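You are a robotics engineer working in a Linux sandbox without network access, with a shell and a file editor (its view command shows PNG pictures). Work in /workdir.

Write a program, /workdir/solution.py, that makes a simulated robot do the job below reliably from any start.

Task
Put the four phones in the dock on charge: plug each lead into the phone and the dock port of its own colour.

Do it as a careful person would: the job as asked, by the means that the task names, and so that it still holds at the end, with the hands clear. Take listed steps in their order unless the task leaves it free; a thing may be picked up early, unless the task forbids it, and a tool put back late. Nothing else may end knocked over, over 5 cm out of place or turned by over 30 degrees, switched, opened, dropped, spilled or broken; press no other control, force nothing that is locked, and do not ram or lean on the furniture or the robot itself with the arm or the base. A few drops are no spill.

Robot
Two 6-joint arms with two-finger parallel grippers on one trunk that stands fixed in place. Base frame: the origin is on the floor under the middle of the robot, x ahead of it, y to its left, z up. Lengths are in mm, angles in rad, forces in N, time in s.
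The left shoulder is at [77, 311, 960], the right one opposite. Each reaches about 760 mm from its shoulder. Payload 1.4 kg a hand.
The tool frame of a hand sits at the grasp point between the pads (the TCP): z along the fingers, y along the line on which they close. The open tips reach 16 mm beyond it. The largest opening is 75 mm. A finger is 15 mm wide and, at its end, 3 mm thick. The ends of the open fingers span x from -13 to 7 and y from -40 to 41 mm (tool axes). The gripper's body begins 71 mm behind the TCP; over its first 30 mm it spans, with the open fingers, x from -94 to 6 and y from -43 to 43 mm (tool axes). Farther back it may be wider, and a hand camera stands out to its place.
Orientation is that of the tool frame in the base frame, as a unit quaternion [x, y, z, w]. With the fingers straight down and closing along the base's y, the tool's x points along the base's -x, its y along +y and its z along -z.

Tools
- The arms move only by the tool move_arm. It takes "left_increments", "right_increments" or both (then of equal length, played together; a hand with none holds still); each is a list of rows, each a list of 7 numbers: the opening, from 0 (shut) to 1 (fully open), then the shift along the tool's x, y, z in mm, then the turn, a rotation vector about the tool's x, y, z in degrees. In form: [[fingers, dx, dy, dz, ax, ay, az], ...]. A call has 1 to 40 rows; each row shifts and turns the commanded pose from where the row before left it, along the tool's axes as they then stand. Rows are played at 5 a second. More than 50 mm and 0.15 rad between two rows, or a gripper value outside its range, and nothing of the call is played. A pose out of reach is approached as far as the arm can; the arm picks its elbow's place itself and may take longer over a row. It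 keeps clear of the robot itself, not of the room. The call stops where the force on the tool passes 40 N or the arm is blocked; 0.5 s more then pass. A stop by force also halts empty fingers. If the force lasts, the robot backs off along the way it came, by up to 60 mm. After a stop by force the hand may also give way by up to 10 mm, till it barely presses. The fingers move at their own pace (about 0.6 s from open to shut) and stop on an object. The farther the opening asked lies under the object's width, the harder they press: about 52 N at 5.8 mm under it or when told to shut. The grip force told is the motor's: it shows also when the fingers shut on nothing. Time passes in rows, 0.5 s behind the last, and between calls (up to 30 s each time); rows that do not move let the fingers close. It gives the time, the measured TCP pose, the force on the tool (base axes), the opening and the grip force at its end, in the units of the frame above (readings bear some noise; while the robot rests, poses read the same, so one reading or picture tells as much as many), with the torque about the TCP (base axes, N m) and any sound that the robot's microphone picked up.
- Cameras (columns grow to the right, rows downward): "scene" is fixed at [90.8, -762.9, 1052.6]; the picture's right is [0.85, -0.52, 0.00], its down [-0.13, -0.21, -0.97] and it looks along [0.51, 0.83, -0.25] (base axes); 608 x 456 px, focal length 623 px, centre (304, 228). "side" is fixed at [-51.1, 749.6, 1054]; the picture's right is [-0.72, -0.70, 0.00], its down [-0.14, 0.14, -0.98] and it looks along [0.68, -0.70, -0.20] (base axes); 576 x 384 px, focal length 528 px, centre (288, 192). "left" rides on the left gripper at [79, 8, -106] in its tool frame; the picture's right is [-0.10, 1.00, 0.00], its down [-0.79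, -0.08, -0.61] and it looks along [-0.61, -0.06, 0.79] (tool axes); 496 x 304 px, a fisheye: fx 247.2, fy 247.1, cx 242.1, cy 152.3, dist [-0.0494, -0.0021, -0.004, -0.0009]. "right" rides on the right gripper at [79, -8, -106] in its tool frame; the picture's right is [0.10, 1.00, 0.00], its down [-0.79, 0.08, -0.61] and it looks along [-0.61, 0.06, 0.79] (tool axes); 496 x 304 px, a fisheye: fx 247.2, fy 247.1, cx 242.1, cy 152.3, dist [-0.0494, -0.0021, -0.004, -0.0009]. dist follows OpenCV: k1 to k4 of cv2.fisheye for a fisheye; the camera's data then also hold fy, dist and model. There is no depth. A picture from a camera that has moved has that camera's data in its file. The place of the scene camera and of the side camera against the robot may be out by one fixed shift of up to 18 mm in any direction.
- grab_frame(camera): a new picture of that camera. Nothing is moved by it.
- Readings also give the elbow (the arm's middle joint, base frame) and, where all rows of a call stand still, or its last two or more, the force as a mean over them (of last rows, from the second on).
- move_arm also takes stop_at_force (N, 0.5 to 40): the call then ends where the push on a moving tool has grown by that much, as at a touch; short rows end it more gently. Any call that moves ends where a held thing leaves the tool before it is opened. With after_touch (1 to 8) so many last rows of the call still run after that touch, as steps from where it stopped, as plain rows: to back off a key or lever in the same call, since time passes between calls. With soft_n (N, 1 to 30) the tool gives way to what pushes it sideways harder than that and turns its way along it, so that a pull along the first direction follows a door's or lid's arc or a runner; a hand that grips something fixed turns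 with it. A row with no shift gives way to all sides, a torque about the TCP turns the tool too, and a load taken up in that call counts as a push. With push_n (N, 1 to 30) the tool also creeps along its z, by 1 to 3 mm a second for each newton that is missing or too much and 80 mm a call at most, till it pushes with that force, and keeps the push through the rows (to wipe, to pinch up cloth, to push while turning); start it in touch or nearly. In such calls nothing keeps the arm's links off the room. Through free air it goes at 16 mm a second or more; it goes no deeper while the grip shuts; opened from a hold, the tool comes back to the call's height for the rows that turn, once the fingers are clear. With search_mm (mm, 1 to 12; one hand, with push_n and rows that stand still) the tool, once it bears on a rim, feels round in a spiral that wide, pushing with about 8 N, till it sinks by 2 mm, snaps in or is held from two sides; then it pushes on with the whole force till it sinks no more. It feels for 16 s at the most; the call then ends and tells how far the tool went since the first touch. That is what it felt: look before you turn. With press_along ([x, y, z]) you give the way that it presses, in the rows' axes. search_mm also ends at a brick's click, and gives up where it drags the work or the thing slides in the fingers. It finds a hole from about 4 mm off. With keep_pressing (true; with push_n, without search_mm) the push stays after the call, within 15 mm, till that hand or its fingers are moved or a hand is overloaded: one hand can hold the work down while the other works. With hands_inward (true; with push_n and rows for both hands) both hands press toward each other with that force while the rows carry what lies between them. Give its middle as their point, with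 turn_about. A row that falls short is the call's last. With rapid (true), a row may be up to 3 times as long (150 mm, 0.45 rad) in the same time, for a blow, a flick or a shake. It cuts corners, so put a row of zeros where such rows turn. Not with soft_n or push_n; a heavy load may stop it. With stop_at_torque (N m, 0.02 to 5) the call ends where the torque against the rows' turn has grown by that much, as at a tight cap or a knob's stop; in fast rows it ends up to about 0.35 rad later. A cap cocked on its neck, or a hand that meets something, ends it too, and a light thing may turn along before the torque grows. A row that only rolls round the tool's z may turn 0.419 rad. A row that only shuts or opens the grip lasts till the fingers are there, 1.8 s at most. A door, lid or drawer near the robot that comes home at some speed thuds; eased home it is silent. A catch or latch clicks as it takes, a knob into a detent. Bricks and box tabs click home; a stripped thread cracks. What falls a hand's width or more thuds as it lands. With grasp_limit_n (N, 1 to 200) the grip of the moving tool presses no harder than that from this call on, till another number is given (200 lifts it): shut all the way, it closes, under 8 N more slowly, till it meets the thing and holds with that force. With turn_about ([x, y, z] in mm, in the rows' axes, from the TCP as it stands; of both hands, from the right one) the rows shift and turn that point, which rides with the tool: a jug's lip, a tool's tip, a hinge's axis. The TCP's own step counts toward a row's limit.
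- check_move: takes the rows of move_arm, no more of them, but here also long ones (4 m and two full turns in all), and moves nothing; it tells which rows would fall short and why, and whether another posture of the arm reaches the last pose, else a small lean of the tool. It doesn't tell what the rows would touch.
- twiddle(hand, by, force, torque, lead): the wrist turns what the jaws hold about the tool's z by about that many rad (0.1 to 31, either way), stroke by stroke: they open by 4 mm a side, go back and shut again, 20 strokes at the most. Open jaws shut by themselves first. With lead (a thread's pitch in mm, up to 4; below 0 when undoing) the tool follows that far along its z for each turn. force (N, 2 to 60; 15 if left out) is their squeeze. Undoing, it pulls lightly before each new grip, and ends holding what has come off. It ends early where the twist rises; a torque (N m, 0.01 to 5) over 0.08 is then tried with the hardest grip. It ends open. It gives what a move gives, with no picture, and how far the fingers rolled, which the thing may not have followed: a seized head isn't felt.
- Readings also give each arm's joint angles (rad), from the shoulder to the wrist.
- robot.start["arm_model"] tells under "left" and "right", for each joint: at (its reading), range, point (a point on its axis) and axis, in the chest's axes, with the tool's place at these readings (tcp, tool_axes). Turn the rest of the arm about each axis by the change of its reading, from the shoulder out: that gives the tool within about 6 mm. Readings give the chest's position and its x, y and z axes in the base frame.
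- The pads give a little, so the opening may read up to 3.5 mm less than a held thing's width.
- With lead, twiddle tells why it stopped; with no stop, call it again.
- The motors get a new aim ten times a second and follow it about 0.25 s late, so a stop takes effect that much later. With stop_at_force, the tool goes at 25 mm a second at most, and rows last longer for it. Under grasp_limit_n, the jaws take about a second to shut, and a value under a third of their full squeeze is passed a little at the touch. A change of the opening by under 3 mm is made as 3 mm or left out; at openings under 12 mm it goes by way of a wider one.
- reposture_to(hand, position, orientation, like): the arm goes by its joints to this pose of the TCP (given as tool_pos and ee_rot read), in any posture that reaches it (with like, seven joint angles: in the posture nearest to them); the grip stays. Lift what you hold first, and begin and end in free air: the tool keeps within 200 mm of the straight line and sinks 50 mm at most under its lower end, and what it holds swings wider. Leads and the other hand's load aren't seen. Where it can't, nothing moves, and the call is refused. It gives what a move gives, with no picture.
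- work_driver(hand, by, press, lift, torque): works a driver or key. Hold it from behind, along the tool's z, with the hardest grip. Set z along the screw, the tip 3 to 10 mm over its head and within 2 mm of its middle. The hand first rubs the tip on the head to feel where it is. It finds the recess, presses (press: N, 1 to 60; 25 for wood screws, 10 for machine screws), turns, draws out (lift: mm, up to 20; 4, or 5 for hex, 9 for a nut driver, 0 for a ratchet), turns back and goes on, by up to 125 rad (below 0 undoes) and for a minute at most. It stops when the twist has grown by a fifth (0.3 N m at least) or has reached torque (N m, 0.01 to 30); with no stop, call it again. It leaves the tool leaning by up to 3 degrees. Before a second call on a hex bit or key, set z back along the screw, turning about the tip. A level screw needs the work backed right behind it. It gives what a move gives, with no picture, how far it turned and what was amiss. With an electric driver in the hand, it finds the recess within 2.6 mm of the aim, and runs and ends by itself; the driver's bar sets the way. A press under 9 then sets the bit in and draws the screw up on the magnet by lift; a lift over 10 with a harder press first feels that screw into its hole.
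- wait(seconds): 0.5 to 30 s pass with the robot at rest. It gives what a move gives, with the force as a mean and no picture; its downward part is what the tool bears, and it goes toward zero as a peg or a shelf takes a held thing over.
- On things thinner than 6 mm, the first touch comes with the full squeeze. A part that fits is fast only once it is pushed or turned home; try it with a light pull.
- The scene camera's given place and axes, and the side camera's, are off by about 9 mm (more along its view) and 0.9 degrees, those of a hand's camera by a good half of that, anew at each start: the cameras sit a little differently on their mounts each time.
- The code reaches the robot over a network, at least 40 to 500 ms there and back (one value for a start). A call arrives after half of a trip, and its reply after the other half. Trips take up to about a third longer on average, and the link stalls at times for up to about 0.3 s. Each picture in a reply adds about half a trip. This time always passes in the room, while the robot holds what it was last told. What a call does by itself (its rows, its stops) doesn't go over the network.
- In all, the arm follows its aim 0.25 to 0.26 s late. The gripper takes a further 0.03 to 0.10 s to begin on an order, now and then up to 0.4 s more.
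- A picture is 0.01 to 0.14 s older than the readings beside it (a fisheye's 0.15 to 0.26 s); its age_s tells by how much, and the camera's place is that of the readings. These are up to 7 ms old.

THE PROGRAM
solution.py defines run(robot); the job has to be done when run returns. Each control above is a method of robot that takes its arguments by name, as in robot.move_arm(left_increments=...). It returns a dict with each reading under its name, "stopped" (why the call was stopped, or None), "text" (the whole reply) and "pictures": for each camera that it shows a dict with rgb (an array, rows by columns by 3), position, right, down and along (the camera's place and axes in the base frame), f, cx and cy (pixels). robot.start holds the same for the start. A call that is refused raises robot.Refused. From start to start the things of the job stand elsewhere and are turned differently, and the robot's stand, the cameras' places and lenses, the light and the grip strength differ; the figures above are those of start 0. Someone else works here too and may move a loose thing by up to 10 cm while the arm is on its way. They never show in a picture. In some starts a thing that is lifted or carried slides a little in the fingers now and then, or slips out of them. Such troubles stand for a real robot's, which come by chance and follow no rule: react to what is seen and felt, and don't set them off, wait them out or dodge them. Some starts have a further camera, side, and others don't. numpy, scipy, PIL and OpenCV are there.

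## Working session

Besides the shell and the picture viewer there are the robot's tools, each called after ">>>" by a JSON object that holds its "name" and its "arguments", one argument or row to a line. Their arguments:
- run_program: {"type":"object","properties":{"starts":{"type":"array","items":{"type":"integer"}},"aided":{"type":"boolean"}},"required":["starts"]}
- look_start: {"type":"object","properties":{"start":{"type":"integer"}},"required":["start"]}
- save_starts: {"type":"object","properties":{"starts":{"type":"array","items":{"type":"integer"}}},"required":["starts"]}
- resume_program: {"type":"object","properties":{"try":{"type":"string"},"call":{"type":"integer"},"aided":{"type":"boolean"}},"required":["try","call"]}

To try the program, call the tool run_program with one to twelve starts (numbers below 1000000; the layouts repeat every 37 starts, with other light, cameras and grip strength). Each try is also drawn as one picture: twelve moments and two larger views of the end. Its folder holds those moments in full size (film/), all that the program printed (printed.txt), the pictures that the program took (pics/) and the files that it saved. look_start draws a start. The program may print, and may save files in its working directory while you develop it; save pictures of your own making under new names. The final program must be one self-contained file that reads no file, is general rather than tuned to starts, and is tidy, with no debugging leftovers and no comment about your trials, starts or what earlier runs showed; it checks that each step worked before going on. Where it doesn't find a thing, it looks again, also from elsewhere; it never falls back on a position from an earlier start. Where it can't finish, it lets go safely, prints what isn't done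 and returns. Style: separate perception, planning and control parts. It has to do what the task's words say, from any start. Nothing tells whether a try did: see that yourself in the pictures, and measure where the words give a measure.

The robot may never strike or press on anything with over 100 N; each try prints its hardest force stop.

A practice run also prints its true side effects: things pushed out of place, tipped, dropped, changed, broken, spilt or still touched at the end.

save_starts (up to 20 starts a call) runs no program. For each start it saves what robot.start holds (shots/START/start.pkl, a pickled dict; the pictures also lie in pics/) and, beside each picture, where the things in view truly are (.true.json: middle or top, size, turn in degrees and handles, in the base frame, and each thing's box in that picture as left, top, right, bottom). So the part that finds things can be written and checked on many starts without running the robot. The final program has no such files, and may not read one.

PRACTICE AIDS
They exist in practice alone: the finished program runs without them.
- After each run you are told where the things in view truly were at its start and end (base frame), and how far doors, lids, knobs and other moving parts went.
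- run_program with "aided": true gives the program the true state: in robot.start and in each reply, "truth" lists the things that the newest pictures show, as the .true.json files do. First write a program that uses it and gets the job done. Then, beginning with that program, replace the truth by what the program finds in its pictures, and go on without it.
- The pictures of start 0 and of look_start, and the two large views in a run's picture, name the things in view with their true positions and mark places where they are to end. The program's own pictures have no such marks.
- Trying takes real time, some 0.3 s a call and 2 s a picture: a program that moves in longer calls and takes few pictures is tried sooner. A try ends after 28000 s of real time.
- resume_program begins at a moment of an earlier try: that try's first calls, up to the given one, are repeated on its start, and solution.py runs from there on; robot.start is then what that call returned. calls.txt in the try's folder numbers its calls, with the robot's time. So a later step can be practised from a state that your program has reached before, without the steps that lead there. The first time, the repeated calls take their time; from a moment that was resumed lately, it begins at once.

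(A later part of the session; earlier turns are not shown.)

View /workdir/v/a.png

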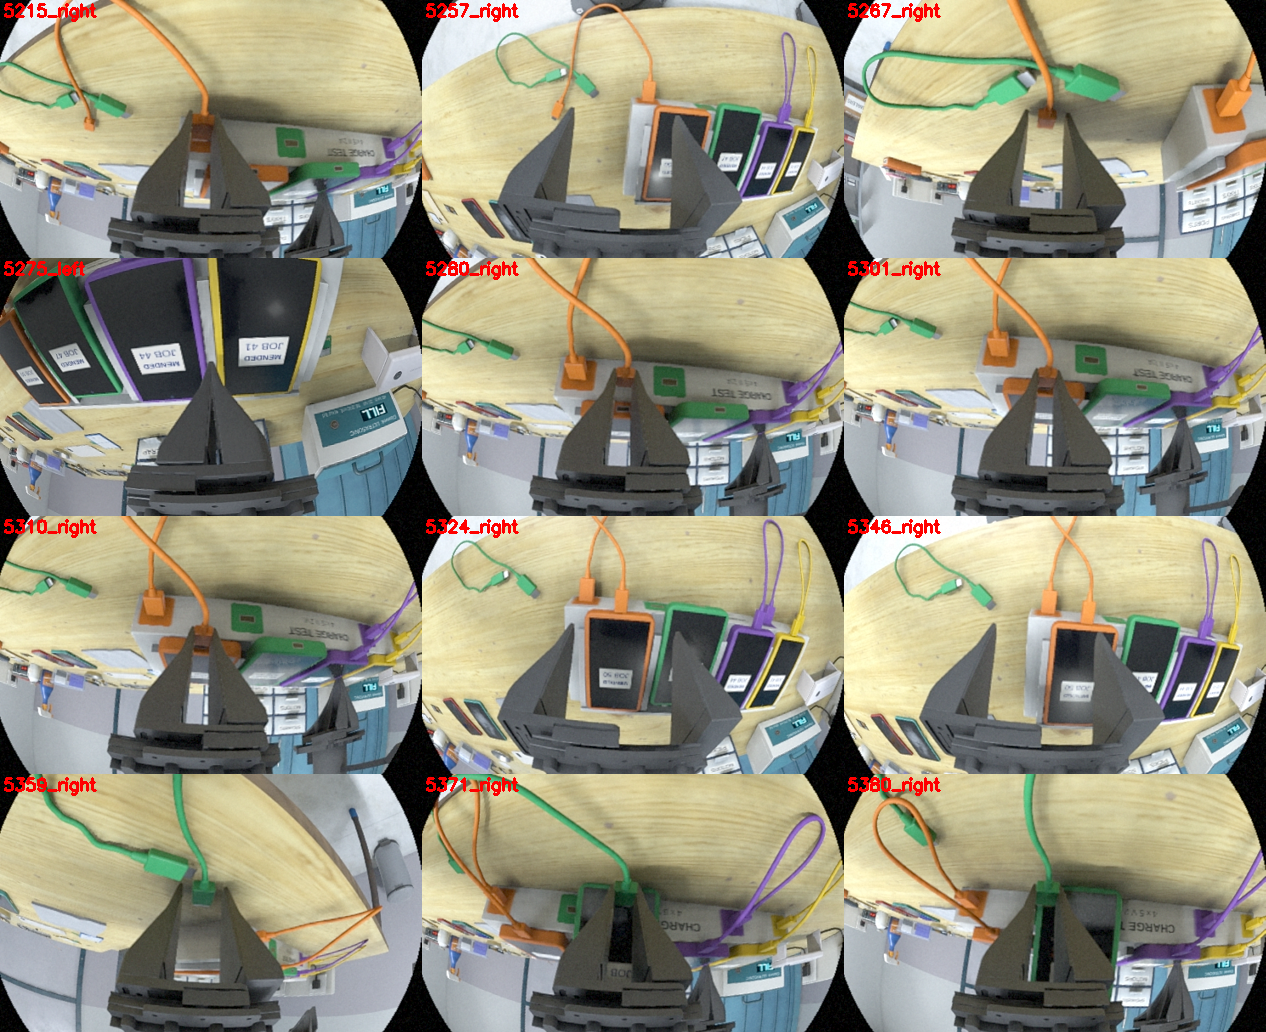

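```bash
cd /workdir; wc -l src/*; cat src/a_head.py src/b_perception.py
```

```text
  149 src/a_head.py
  488 src/b_perception.py
  142 src/c_model.py
  327 src/d_planning.py
  462 src/e_control.py
  274 src/f_job.py
 1842 total
"""Put the four phones in the dock on charge.

Each lead goes with its wide plug into the dock port of its colour and with its slim plug
into the phone of its colour. All fine work is guided by the hand cameras.

Lengths are in mm, forces in N and turns in degrees (joint angles in rad). Unless said
otherwise, poses are in the dock frame: its origin lies on the bench under the middle of the
dock's front, x points into the dock, y to the left and z up.
"""
import contextlib
import copy
import functools
import itertools
import re
from collections import namedtuple

import cv2
import numpy as np
from scipy.ndimage import gaussian_filter1d, maximum_filter
from scipy.optimize import least_squares
from scipy.spatial.transform import Rotation

# ======================================================================================
# Shapes of the things and of the hand
# ======================================================================================

# The body of a plug and the length of its metal tip.
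PlugShape = namedtuple("PlugShape", "name length width height tip")
WIDE = PlugShape("wide", 26.0, 16.0, 9.0, 9.0)
SLIM = PlugShape("slim", 23.0, 13.0, 8.0, 7.0)
PLUG_ROUNDING = 1.0

COLOURS = ("yellow", "purple", "green", "orange")
BENCH_HEIGHT = 720.0
DOCK_DEPTH, DOCK_HALF_WIDTH, DOCK_TOP = 144.0, 185.0, 58.0
# Lowest and highest corners of the dock's body and of the phones on it.
DOCK_BOXES = [((0, -DOCK_HALF_WIDTH, 0), (DOCK_DEPTH, DOCK_HALF_WIDTH, 44)), ((0, -170, 0), (DOCK_DEPTH, 170, DOCK_TOP))]
RAILS_Y, RAIL_TOP = (164.0, 82.0, 0.0, -82.0, -164.0), 54.0
DOCK_PORTS_Y, DOCK_PORT_Z = (164.0, 82.0, -82.0, -164.0), 22.0
PHONE_PORTS_Y, PHONE_PORT_Z = (123.0, 41.0, -41.0, -123.0), 51.0

FULL_OPENING = 75.0
# The corner of the fingertips on the camera's side, in the tool frame. A "hand pose" has its
# origin there and the tool's axes.
TIP_CORNER = np.array([7.0, 0.0, 16.0])
# Sections of a finger in the hand frame: z, x of its far edge, thickness.
FINGER_SECTIONS = np.array([[0, -11, 3], [-16, -23, 6], [-36, -42, 17], [-56, -67, 29], [-74, -101, 38]], float)

X_AXIS, Y_AXIS, Z_AXIS = np.eye(3)


class Trouble(Exception):
    """A step did not work out."""


# ======================================================================================
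# Geometry
# ======================================================================================

def frame(rotation=None, origin=(0.0, 0.0, 0.0)):
    pose = np.eye(4)
    if rotation is not None:
        pose[:3, :3] = rotation
    pose[:3, 3] = origin
    return pose


def invert(pose):
    return frame(pose[:3, :3].T, -pose[:3, :3].T @ pose[:3, 3])


def carry(pose, points):
    return np.asarray(points, float) @ pose[:3, :3].T + pose[:3, 3]


def twist(vector):
    """The pose of a shift and a rotation vector."""
    return frame(cv2.Rodrigues(np.radians(np.asarray(vector[3:], float)))[0], vector[:3])


def untwist(pose):
    return np.r_[pose[:3, 3], Rotation.from_matrix(pose[:3, :3]).as_rotvec(degrees=True)]


def level(x, y, z, yaw=0.0):
    return twist([x, y, z, 0, 0, yaw])


def shifted(pose, by):
    return frame(pose[:3, :3], pose[:3, 3] + by)


def apart(pose, other):
    return float(np.linalg.norm(pose[:3, 3] - other[:3, 3]))


def heading(pose):
    """The yaw of a plug or of a hand, read from its y axis."""
    return float(np.degrees(np.arctan2(-pose[0, 1], pose[1, 1])))


def bearing(start, end):
    """The yaw of the way from one point to another."""
    return float(np.degrees(np.arctan2(end[1] - start[1], end[0] - start[0])))


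def at_height(pose, height):
    return shifted(pose, (0, 0, height - pose[2, 3]))


def flat(pose, height=0.0):
    """A level pose with the place and the heading of this one."""
    return level(*pose[:2, 3], height, heading(pose))


def hand_at(site, tilt, roll=0.0):
    """Fingers down at a level site, leaning back by tilt so that the camera looks along its x."""
    return site @ twist([0, 0, 0, roll, 0, 0]) @ twist([0, 0, 0, 0, 180 - tilt, 0])


def hand_pose(point, yaw, tilt):
    return hand_at(level(*point, yaw), tilt)


def unit(vectors):
    return vectors / (np.linalg.norm(vectors, axis=-1, keepdims=True) + 1e-9)


def rotation_of(columns):
    u, _, vt = np.linalg.svd(np.array(columns, float).T)
    return u @ vt


def in_sight(points, eye, boxes):
    """Which points can be seen from eye past the boxes."""
    seen = np.ones(points.shape[:-1], bool)
    for low, high in boxes:
        near, far = ((np.asarray(corner) + margin - eye) / (points - eye + 1e-9) for corner, margin in ((low, -2), (high, 2)))
        seen &= np.minimum(near, far).max(axis=-1) > np.minimum(1, np.maximum(near, far).min(axis=-1))
    return seen


def port_pose(slot, shape):
    """The pose of a plug that is home in its port."""
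    if shape is WIDE:
        return level(0, DOCK_PORTS_Y[slot], DOCK_PORT_Z)
    return level(0, PHONE_PORTS_Y[slot], PHONE_PORT_Z)


# ======================================================================================
# Perception
# ======================================================================================

# Spans of (log(R/G), log(B/G)) from glare to shade: the four colours, then grey, wood and other things around.
HUE_SPANS = np.array([[[0.17, -0.92], [0.2, -2.1]], [[0.22, 0.5], [0.55, 0.95]], [[-0.58, -0.36], [-1.2, -0.58]],
                      [[0.48, -0.52], [0.72, -1.25]], [[0, 0], [0.17, -0.56]], [[-0.15, -0.5], [0, -0.6]],
                      [[-0.55, 0.08], [-0.4, 0.6]], [[0.55, 0], [1.5, 0]]], np.float32)
HUES = HUE_SPANS.mean(axis=1)
DARK = -1

# Points on the edges of a model, with the way out of its paint, the way along the edge and the
# index of the paint's colour (or DARK).
Outline = namedtuple("Outline", "points outward along paint")
Fit = namedtuple("Fit", "values pose information inliers share snugness")


def join(outlines):
    return Outline(*(np.concatenate(parts) for parts in zip(*outlines)))


def select(outline, keep):
    return Outline(*(part[keep] for part in outline))


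def edge(start, end, places, outward, paint):
    start, end = np.asarray(start, float), np.asarray(end, float)
    count = len(places)
    return Outline(start + np.outer(places, end - start), np.tile(outward, (count, 1)).astype(float),
                   np.tile(unit(end - start), (count, 1)), np.full(count, paint))


def rectangle(middle, half_u, half_v, counts, paint, hole=False):
    """The outline of a painted rectangle, or of a rectangular hole in paint."""
    sides = []
    for across, along, count in ((half_v, half_u, counts[0]), (half_u, half_v, counts[1])):
        places = np.linspace(0.14, 0.86, count) if count > 1 else [0.5]
        for side in (across, -across):
            sides.append(edge(middle + side - along, middle + side + along, places,
                              unit(-side if hole else side), paint))
    return join(sides)


def dock_outline(paints, eye, plug_boxes):
    """The coloured squares on the dock's front, the ports and the screens, as far as seen from eye."""
    front, top = [], []
    for slot, paint in enumerate(paints):
        port, phone_port = port_pose(slot, WIDE)[:3, 3], port_pose(slot, SLIM)[:3, 3]
        front += [rectangle(port - 0.8 * Z_AXIS, 15 * Y_AXIS, 14.65 * Z_AXIS, (8, 8), paint),
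                  rectangle(port, 7.05 * Y_AXIS, 3.25 * Z_AXIS, (5, 1), paint, hole=True),
                  rectangle(phone_port, 5.5 * Y_AXIS, 2.2 * Z_AXIS, (4, 2), paint, hole=True)]
        screen = np.array([69.8, phone_port[1], DOCK_TOP])
        top.append(rectangle(screen, 63.7 * X_AXIS, 30.5 * Y_AXIS, (14, 6), paint, hole=True))
    outline = join([select(face, unit(eye - face.points) @ normal > 0.14)
                    for face, normal in ((join(front), -X_AXIS), (join(top), Z_AXIS))])
    return select(outline, in_sight(outline.points, eye, plug_boxes))


def fingertip_outline(opening):
    """The fingertips as the hand's own camera sees them, in the hand frame."""
    parts = []
    for side in (1, -1):
        corners = np.array([[0, 5.6, -16], [0, 2.75, 0], [0, 0, 0], [-11, 0, -0.2], [-23, 0, -13.6]])
        corners[:, 1] = side * (corners[:, 1] + opening / 2)
        places = (np.linspace(0.05, 0.88, 8), (0.35, 0.5, 0.65), np.linspace(0.25, 0.9, 4), np.linspace(0.15, 0.95, 6))
        outwards = (side * Y_AXIS, Z_AXIS, -side * Y_AXIS, -side * Y_AXIS)
        parts += [edge(a, b, p, o, DARK) for a, b, p, o in zip(corners, corners[1:], places, outwards)]
    return join(parts)


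def plug_outline(shape, paint, eye):
    """The silhouette of a plug's body from eye, less what its cord hides.

    The plug frame has its origin where the metal tip leaves the body, and x along the tip.
    """
    half = np.array([shape.length, shape.width, shape.height]) / 2 - PLUG_ROUNDING
    middle = np.array([-shape.length / 2, 0, 0])
    parts = []
    for axis, count in enumerate((7, 9, 4)):
        along = np.eye(3)[axis]
        for signs in itertools.product((1, -1), repeat=2):
            corner = np.insert(np.array(signs, float), axis, 0.0)
            centre = middle + corner * half
            normal = unit(np.cross(along, eye - centre))
            normal *= np.sign(normal @ corner)
            if np.all(normal * corner >= 0):
                rim, reach = centre + PLUG_ROUNDING * normal, along * (half[axis] - 0.8)
                parts.append(edge(rim - reach, rim + reach, np.linspace(0, 1, count), normal, paint))
    outline = join(parts)
    cord = np.outer(-shape.length - np.arange(0, 22, 2.0), X_AXIS) - eye
    sights = unit(outline.points - eye)
    misses = np.linalg.norm(np.cross(sights[:, None], cord[None]), axis=2)
    return select(outline, (misses > np.interp(np.arange(11), (0, 5), (4.2, 3.3))).all(axis=1))


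class Picture:
    """A picture of a hand camera, with its lens and a map of how like each colour it is."""

    def __init__(self, data):
        self.rgb = data["rgb"].astype(np.float32)
        self.focal = np.array([data["f"], data.get("fy", data["f"])])
        self.centre = np.array([data["cx"], data["cy"]])
        self.lens = np.r_[np.array(data["dist"])[::-1], 1.0]
        self.read_pose = frame(rotation_of([data["right"], data["down"], data["along"]]), data["position"])
        smooth = cv2.GaussianBlur(self.rgb, (0, 0), 0.7) + 3
        self.hue = np.log(smooth[..., [0, 2]] / smooth[..., 1:2])
        offset, span = self.hue[:, :, None] - HUE_SPANS[:, 0], HUE_SPANS[:, 1] - HUE_SPANS[:, 0]
        offset -= np.clip((offset * span).sum(axis=-1) / (span ** 2).sum(axis=-1), 0, 1)[..., None] * span
        distance = (offset ** 2).sum(axis=-1) / (2 * 0.14 ** 2)
        weight = np.exp(distance.min(axis=-1, keepdims=True) - distance)
        self.brightness = smooth.max(axis=-1)
        lit = (cv2.GaussianBlur(self.brightness, (0, 0), 1.5) > 12).astype(np.float32)
        self.visible = cv2.erode(lit, np.ones((7, 7), np.uint8), borderValue=0)
        self.likeness = (weight / weight.sum(axis=-1, keepdims=True))[..., :4] * lit[..., None]

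    def project(self, points):
        radius = np.hypot(points[..., 0], points[..., 1]) + 1e-9
        angle = np.arctan2(radius, points[..., 2])
        bent = np.where(angle < 1.45, angle * np.polyval(self.lens, angle ** 2), 9.0)
        return points[..., :2] * (bent / radius)[..., None] * self.focal + self.centre

    @staticmethod
    def sample(image, pixels):
        flat = pixels.reshape(-1, 2).astype(np.float32)
        grid = np.vstack([flat, np.zeros((-len(flat) % 512, 2), np.float32)]).reshape(-1, 512, 2)
        values = cv2.remap(image, grid, None, cv2.INTER_LINEAR).reshape(-1, *image.shape[2:])
        return values[:len(flat)].reshape(pixels.shape[:-1] + image.shape[2:])

    def hide(self, points):
        """Take what a body with these corners covers out of the visible part."""
        hull = cv2.convexHull(np.rint(self.project(points)).astype(np.int32))
        cv2.fillConvexPoly(self.visible, hull, 0.0)
        cv2.polylines(self.visible, [hull], True, 0.0, 3)

    def hide_fingers(self, hand_in_camera, opening):
        for side in (1, -1):
            rings = [[[x, side * (opening / 2 + y), z] for x, y in ((0, 0), (0, thick), (far, 0), (far / 2, thick))]
                     for z, far, thick in FINGER_SECTIONS]
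            for low, high in zip(rings, rings[1:]):
                self.hide(carry(hand_in_camera, low + high))


def find_edges(picture, pose, outline, reach, masked, on_bench):
    """Search across each point of an outline for its edge, up to reach pixels either way.

    Returns the places found, the directions of search and which of them can be trusted.
    """
    pixels = picture.project(carry(pose, outline.points))
    along = unit(picture.project(carry(pose, outline.points + outline.along)) - pixels)
    across = np.c_[along[:, 1], -along[:, 0]]
    scale = ((picture.project(carry(pose, outline.points + outline.outward)) - pixels) * across).sum(axis=1)
    across *= np.sign(scale)[:, None]
    steps = np.arange(-reach - 3, reach + 3.01, 0.5)
    line = pixels[:, None] + steps[:, None] * across[:, None]
    rgb = sum(picture.sample(picture.rgb, line + 0.8 * k * along[:, None]) for k in (-1, 0, 1)) / 3
    change = 2 * gaussian_filter1d(rgb, 1.2, axis=1, order=1)
    contrast = np.linalg.norm(change - 0.6 * change.mean(axis=2, keepdims=True), axis=2)
    inner, outer = slice(2, -10), slice(10, -2)
    if DARK in outline.paint:
        light = rgb.max(axis=2)
        fitting = 1.0 * (light[:, outer] > 1.4 * light[:, inner]) * (light[:, inner] < 110)
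    else:
        likeness = np.take_along_axis(picture.sample(picture.likeness, line), outline.paint[:, None, None], 2)[..., 0]
        colour = np.linalg.norm(rgb - rgb.mean(axis=2, keepdims=True), axis=2) * likeness
        fitting = np.where((likeness[:, inner] > 0.3) & (colour[:, outer] < 0.6 * colour[:, inner]), 1.0, 0.25 * (reach <= 2))
        if on_bench:
            hue = picture.sample(picture.hue, line)
            gain = ((hue[:, inner] - hue[:, outer]) * unit(HUES[outline.paint, None] - hue[:, outer])).sum(axis=2)
            plain = picture.sample(picture.likeness, line)[:, outer].sum(axis=2) < 0.3
            fitting = np.maximum(fitting, plain * np.clip((gain - 0.06) / 0.25, 0, 1))
    fitting *= (contrast[:, 6:-6] >= contrast[:, 5:-7]) & (contrast[:, 6:-6] > contrast[:, 7:-5])
    score = fitting * contrast[:, 6:-6] * np.exp(-0.5 * (steps[6:-6] / (0.8 * reach)) ** 2)
    rows, best = np.arange(len(pixels)), score.argmax(axis=1) + 6
    before, peak, after = contrast[rows, best - 1], contrast[rows, best], contrast[rows, best + 1]
    offset = steps[best] + 0.25 * np.clip((before - after) / np.minimum(before - 2 * peak + after, -1e-6), -2, 2)
    seen = np.abs(scale) > 0.25
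    if masked:
        seen &= picture.sample(picture.visible, pixels) > 0.99
< truncated lines 336-381 >
...side), -0.3, 0.7).sum(axis=1)
    start = np.r_[shifts[score.argmax()], 0, 0, 0]
    fits = [fit_outline(picture, outline, lambda v: invert(given_mount @ twist(v)), [8, 8, 15, 0.4, 0.4, 0.4],
                        start, masked=False) for picture in pictures]
    best = max(fit.share for fit in fits)
    good = [fit.values for fit in fits if fit.share > 0.8 * best]
    return given_mount @ twist(np.median(good, axis=0)) if best > 0.8 else None


def dock_marks():
    """Points that show the colour of a slot (positive weight) or must not: x, y, z, slot, weight."""
    marks = []
    for slot, (port_y, phone_y) in enumerate(zip(DOCK_PORTS_Y, PHONE_PORTS_Y)):
        marks += [(0, port_y + y, DOCK_PORT_Z + z, slot, 1.0) for y in (-10, 10) for z in (-9, 8)]
        marks += [(0, port_y + y, DOCK_PORT_Z + z, slot, -0.7) for y, z in ((-24, 0), (24, 0), (0, -23))]
        marks += [(0, phone_y + y, PHONE_PORT_Z + 1, slot, 1.0) for y in (-26, -14, 14, 26)]
        marks += [(x, phone_y + y, DOCK_TOP - 1, slot, 0.7) for x in (20, 55, 90, 125) for y in (-33.5, 33.5)]
        marks += [(x, phone_y + y, DOCK_TOP, slot, -0.7) for x in (22, 110) for y in (-16, 16)]
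    return np.array(marks, float)


def score_dock_poses(picture, poses, blur):
    """For each pose of the dock in the camera, how well each slot shows each colour."""
    marks = dock_marks()
    points = np.einsum("kij,nj->kni", poses[:, :3, :3], marks[:, :3]) + poses[:, None, :3, 3]
    shown = picture.sample(cv2.GaussianBlur(picture.likeness, (0, 0), blur), picture.project(points))
    return (shown * marks[:, 4, None].astype(np.float32)).reshape(len(poses), 4, -1, 4).sum(axis=2)


def search_dock(picture, camera):
    """Search the bench for the dock. Returns its pose in camera's frame of reference and the
    colours of its slots from left to right, or None."""
    orders = np.array(list(itertools.permutations(range(4))))
    to_camera = invert(camera)
    best, spans = np.array([470.0, 0.0, BENCH_HEIGHT, 0.0]), ((220, 7), (330, 7), (0, 1), (24, 6))
    for blur in (3.0, 1.5, 0.8):
        grid = best + np.array(list(itertools.product(*(np.arange(-s, s + 0.1, step) for s, step in spans))))
        turns = Rotation.from_rotvec(np.outer(grid[:, 3], Z_AXIS), degrees=True).as_matrix()
        poses = np.tile(np.eye(4), (len(grid), 1, 1))
        poses[:, :3, :3], poses[:, :3, 3] = turns, grid[:, :3]
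        shown = np.concatenate([score_dock_poses(picture, to_camera @ part, blur)
                                for part in np.array_split(poses, 1 + len(poses) // 4000)])
        totals = shown[:, np.arange(4), orders].sum(axis=2)
        index, order = np.unravel_index(totals.argmax(), totals.shape)
        best, spans = grid[index], ((18, 3), (18, 3), (18, 6), (6, 1.5))
    if totals.max() < 14 or np.sort(shown[index, np.arange(4), orders[order]])[1] < 1.5:
        return None
    return level(*best), tuple(orders[order])


def fit_dock(picture, hand, mount, doubt, paints, plug_boxes):
    """Fit the dock's edges; the values are the correction of the expected hand pose, whose
    covariance is doubt."""
    outline = dock_outline(paints, (hand @ mount)[:3, 3], plug_boxes)
    if len(outline.points) < 30:
        return None
    spread = 2 * np.sqrt(np.diag(doubt)) + 0.3

    def place(values):
        return invert(hand @ twist(values) @ mount)

    fit = fit_outline(picture, outline, place, spread)
    start, scatter = np.zeros(6), np.linalg.cholesky(doubt + 1e-4 * np.eye(6))
    if fit.share < 0.75:
        random = np.random.default_rng(0)
        for size, blur in ((1.3, 3.0), (0.5, 1.5), (0.2, 0.8)):
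            trials = start + size * random.normal(size=(1500, 6)) @ scatter.T
            shown = score_dock_poses(picture, np.array([place(trial) for trial in trials]), blur)
            start = trials[shown[:, np.arange(4), paints].sum(axis=1).argmax()]
        fit = max(fit, fit_outline(picture, outline, place, spread, start, (5, 3, 2, 1.5)), key=lambda f: f.inliers)
    return fit if fit.share > 0.58 and fit.inliers > 35 else None


def fit_plug(picture, camera, shape, paint, pose, spread, reaches=(3, 2, 1.5), with_front=True):
    """Fit a plug's silhouette near an expected pose. Returns the fit and the pose found."""
    centre = frame(origin=(-shape.length / 2, 0, 0))

    def outline(eye):
        edges = plug_outline(shape, paint, eye)
        return select(edges, with_front | (edges.points[:, 0] < -3))

    fit = fit_outline(picture, outline, lambda v: invert(camera) @ pose @ centre @ twist(v) @ invert(centre),
                      spread, reaches=reaches)
    return fit, camera @ fit.pose


class BenchMap:
    """A picture's colours laid out on the bench at the height of a lying plug, 1 mm a cell.

    What the fingers or the given boxes hide is left out.
    """

    def __init__(self, picture, camera, boxes, middle, radius):
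        self.corner = np.asarray(middle[:2], float) - radius
        x, y = np.meshgrid(*(self.corner[:, None] + np.arange(2 * radius + 1)))
        cells, eye = np.dstack([x, y, np.full_like(x, 4.5)]), camera[:3, 3]
        pixels = picture.project(carry(invert(camera), cells))
        seen = (picture.sample(picture.visible, pixels) > 0.99) & (np.hypot(x - eye[0], y - eye[1]) < 2.2 * eye[2])
        self.seen = (seen & in_sight(cells, eye, boxes)).astype(np.float32)
        self.likeness = picture.sample(picture.likeness, pixels) * self.seen[..., None]

    def at(self, points):
        return Picture.sample(self.likeness, np.asarray(points)[..., :2] - self.corner)

    def share_seen(self, points):
        return Picture.sample(self.seen, np.asarray(points)[..., :2] - self.corner).mean()

    def is_bare(self, paint, place):
        """Whether the bench shows about a place, but no plug of this colour."""
        disc = [place[:2] + (x, y) for x in range(-12, 13, 2) for y in range(-12, 13, 2) if np.hypot(x, y) <= 12]
        seen = self.share_seen(disc)
        return seen > 0.5 and self.at(disc)[:, paint].mean() < 0.25 * seen

    def plug_candidates(self, paint, count):
        """The most plug-like places of a colour: the body's middle and its yaw."""
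        x, y = np.meshgrid(*[np.arange(-24, 25.0)] * 2)
        yaws = np.arange(-180, 180, 7.5)
        image = np.ascontiguousarray(self.likeness[..., paint])
        scores = []
        for yaw in np.radians(yaws):
            along, across = x * np.cos(yaw) + y * np.sin(yaw), y * np.cos(yaw) - x * np.sin(yaw)
            body = (np.abs(along) < 11) & (np.abs(across) < 5.5)
            neck = (np.abs(along + 18) < 4) & (np.abs(across) < 2)
            shoulders = (np.abs(along + 19) < 3) & (np.abs(np.abs(across) - 6) < 1.5)
            ahead = (np.abs(along - 19.5) < 2.5) & (np.abs(across) < 7)
            sides = []
            for side in (1, -1):
                flank = (np.abs(along) < 12) & (np.abs(across - 11.5 * side) < 2)
                parts = (1, body), (0.4, neck), (-0.3, shoulders), (-0.7, flank), (-0.5, ahead)
                kernel = sum(weight * part / part.sum() for weight, part in parts).astype(np.float32)
                sides.append(cv2.filter2D(image, -1, kernel, borderType=cv2.BORDER_CONSTANT))
            # The lead's other plug may lie against one side.
            scores.append(0.7 * np.maximum(*sides) + 0.3 * np.minimum(*sides))
        score = np.max(scores, axis=0)
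        peaks = np.argwhere((score == maximum_filter(score, 15)) & (score > 0.55))
        peaks = sorted(peaks, key=lambda peak: -score[tuple(peak)])[:count]
        return [(self.corner + (column, row), yaws[np.argmax([s[row, column] for s in scores])]) for row, column in peaks]

    def follow_cord(self, paint, plug, shape):
        """Poses along the cord from a plug's rear, 5 mm apart, each with x towards the plug."""
        bends = np.array([0, -5, 5, -10, 10, -18, 18, -28, 28])
        point, yaw, sites = carry(plug, [-shape.length - 8, 0, 0])[:2], heading(plug), []
        for _ in range(36):
            ways = -np.c_[np.cos(np.radians(yaw + bends)), np.sin(np.radians(yaw + bends))]
            shown = np.sqrt(self.at(point + ways[:, None] * np.arange(3, 16, 2)[:, None])[..., paint]).mean(axis=1)
            best = np.argmax(shown - 0.002 * np.abs(bends))
            point, yaw = point + 5 * ways[best], yaw + bends[best]
            sites.append(level(*point, 0, yaw))
        return sites

    def cord_near(self, paint, site):
        """The pose of the cord next to an expected one, or None."""
        trials = [site @ level(0, y, 0, yaw) for y in np.arange(-16, 16.1, 1) for yaw in np.arange(-30, 31, 5)]
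        strips = np.array([[[x, y, 0] for x in range(-12, 13, 2)] for y in (0, -1, 1, -6, 6)])
        scores = [self.at(carry(trial, strips))[..., paint].mean(axis=1) @ (0.4, 0.3, 0.3, -0.5, -0.5) for trial in trials]
        return trials[np.argmax(scores)] if max(scores) > 0.25 else None


# A plug seen lying on the bench: how well it fitted, from how far, and the map that it was found on.
Lying = namedtuple("Lying", "shape paint pose quality distance bench")


def middle_of(plug):
    return carry(plug.pose, -plug.shape.length / 2 * X_AXIS)


def coincide(plug, other):
    """Whether two sightings are of the same body."""
    return np.linalg.norm((middle_of(plug) - middle_of(other))[:2]) < 12


def best_reading(sightings, worth):
    """The sightings, one of each shape at the most, that are worth most together."""
    pairs = [pair for pair in itertools.combinations(sightings, 2) if pair[0].shape is not pair[1].shape and not coincide(*pair)]
    return list(max([(), *zip(sightings), *pairs], key=lambda plugs: sum(map(worth, plugs))))


def find_plugs(picture, camera, bench, paint, shapes):
    """The plugs of one lead that a picture shows lying on the bench."""
    found = []
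    for place, yaw in bench.plug_candidates(paint, 4):
        for shape in shapes:
            pose = level(*place, shape.height / 2, yaw) @ level(shape.length / 2, 0, 0)
            fit, pose = fit_plug(picture, camera, shape, paint, pose, [8, 8, 1.5, 2, 2, 15], (5, 3, 2, 1.5))
            rim = carry(pose, [[x, y, 0] for x in (-shape.length - 3, 2) for y in (-3, 3)])
            neck = bench.at(carry(pose, [[-shape.length - 4, 0, 0]]))[0, paint]
            tip = picture.sample(picture.likeness, picture.project(carry(fit.pose, [[3.5, 0, shape.height / 2]])))[0, paint]
            if fit.share > 0.5 and fit.inliers >= 10 and bench.share_seen(rim) > 0.7 and neck > 0.3:
                quality = fit.snugness - abs(fit.values[2]) / 20 - 0.4 * tip
                found.append(Lying(shape, paint, pose, quality, apart(camera, pose), bench))
    return best_reading(found, lambda plug: plug.quality - 0.37)


def merge_sightings(old, new, bench):
    """Of two sightings of one body the newer is kept, unless it is from much farther away. An
    old one is also dropped where a new map shows the bench bare."""
    old = [plug for plug in old if not bench.is_bare(plug.paint, middle_of(plug))
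           and not any(coincide(plug, other) and other.distance < plug.distance + 40 for other in new)]
    return old + [plug for plug in new if not any(coincide(plug, other) for other in old)]


def refine_plug(picture, camera, shape, paint, pose):
    """The pose of a plug that lies at a known height near an expected one, or None."""
    fits = [fit_plug(picture, camera, shape, paint, pose @ level(x, y, 0), [4, 4, 0.3, 1, 1, 4], (5, 3, 2, 1.5))
            for x, y in ((0, 0), (-7, 0), (7, 0), (0, 5), (0, -5), (-7, 5), (-7, -5))]
    fit, pose = max(fits, key=lambda entry: entry[0].inliers)
    return pose if fit.share > 0.45 and fit.inliers >= 10 else None


def paint_shown(picture, camera, shape, paint, pose):
    """How much of its colour shows on the rear half of a plug that is expected to have this pose."""
    rear = [[x - shape.length, y, shape.height / 2] for x in (1.5, 5, 9) for y in (-3.5, 0, 3.5)]
    return picture.sample(picture.likeness, picture.project(carry(invert(camera) @ pose, rear)))[:, paint].mean()


def find_held_plug(picture, mount, shape, paint, held):
    """The pose of a plug between the pads (in the hand frame), or None if it does not show.

    It was taken as held, but may have slid or tipped since. That shows in three edges: its tint
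    begins at the bottom of its rear and ends at the front of its top, and the light changes
    between these two faces.
    """
    eye = carry(invert(held), mount[:3, 3])
    pivot = frame(origin=(13 - shape.length, 0, 0))
    across = unit(np.cross(Y_AXIS, eye - pivot[:3, 3]))
    offsets = np.arange(-9, 9.01, 0.1)
    tint, top = picture.hue @ unit(HUES[paint]).astype(np.float32), shape.height / 2 - 0.3
    corners = np.array([[0.3 - shape.length, 0, -top], [0.3 - shape.length, 0, top], [-1.4, 0, top]])

    def step_in(image, corner, shares):
        line = corner + np.outer(shares, shape.width * Y_AXIS)
        pixels = picture.project(carry(invert(mount) @ held, line + offsets[:, None, None] * across))
        return 10 * gaussian_filter1d(picture.sample(image, pixels).mean(axis=1), 4, order=1)

    flanks, middle = np.array([-0.38, -0.32, -0.26, 0.26, 0.32, 0.38]), np.linspace(-0.33, 0.33, 9)
    steps = (np.minimum(step_in(tint, corners[0], flanks), 0.3),
             np.minimum(np.abs(step_in(np.log(picture.brightness + 5), corners[1], flanks)), 0.25),
             -2 * step_in(tint, corners[2], middle))
    best = (0, None, None)
    for pitch in np.arange(-30, 30.1, 0.5):
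        tipped = pivot @ twist([0, 0, 0, 0, pitch, 0]) @ invert(pivot)
        bottom, rear, front = (np.interp(offsets + moved, offsets, step) for moved, step in zip((carry(tipped, corners) - corners) @ across, steps))
        likely = 0.3 * np.exp(-(pitch / 5) ** 2 - (offsets / 1.5) ** 2) - (pitch / 50) ** 2
        score = (bottom + rear + front + likely) * (front > 0.2)
        if score.max() > best[0]:
            best = score.max(), pitch, offsets[score.argmax()] + (carry(tipped, corners[2]) - corners[2]) @ across
    if best[1] is None:
        return None
    tipped = pivot @ twist([0, 0, 0, 0, best[1] * np.clip(abs(best[1]) / 3 - 1, 0, 1), 0]) @ invert(pivot)
    return held @ shifted(tipped, (best[2] - (carry(tipped, corners[2]) - corners[2]) @ across) * across)


def find_seated_plug(picture, camera, shape, paint, port):
    """How far a plug stands out of its port, or None if it does not show there.

    Its front is left out of the fit, since the port around it has the same colour. Its cord may turn it a little.
    """
    fits = [fit_plug(picture, camera, shape, paint, port @ level(-out, 0, 0, yaw), [4, 0.4, 0.3, 0.4, 1, 0.7], with_front=False)
            for yaw in (0, 3, -3, 6, -6) for out in (0, shape.tip / 2, shape.tip)]
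    fit, pose = max(fits, key=lambda entry: entry[0].inliers)
    if fit.share < 0.45 or fit.inliers < 9 or paint_shown(picture, camera, shape, paint, pose) < 0.5:
        return None
    return port[0, 3] - pose[0, 3]
```

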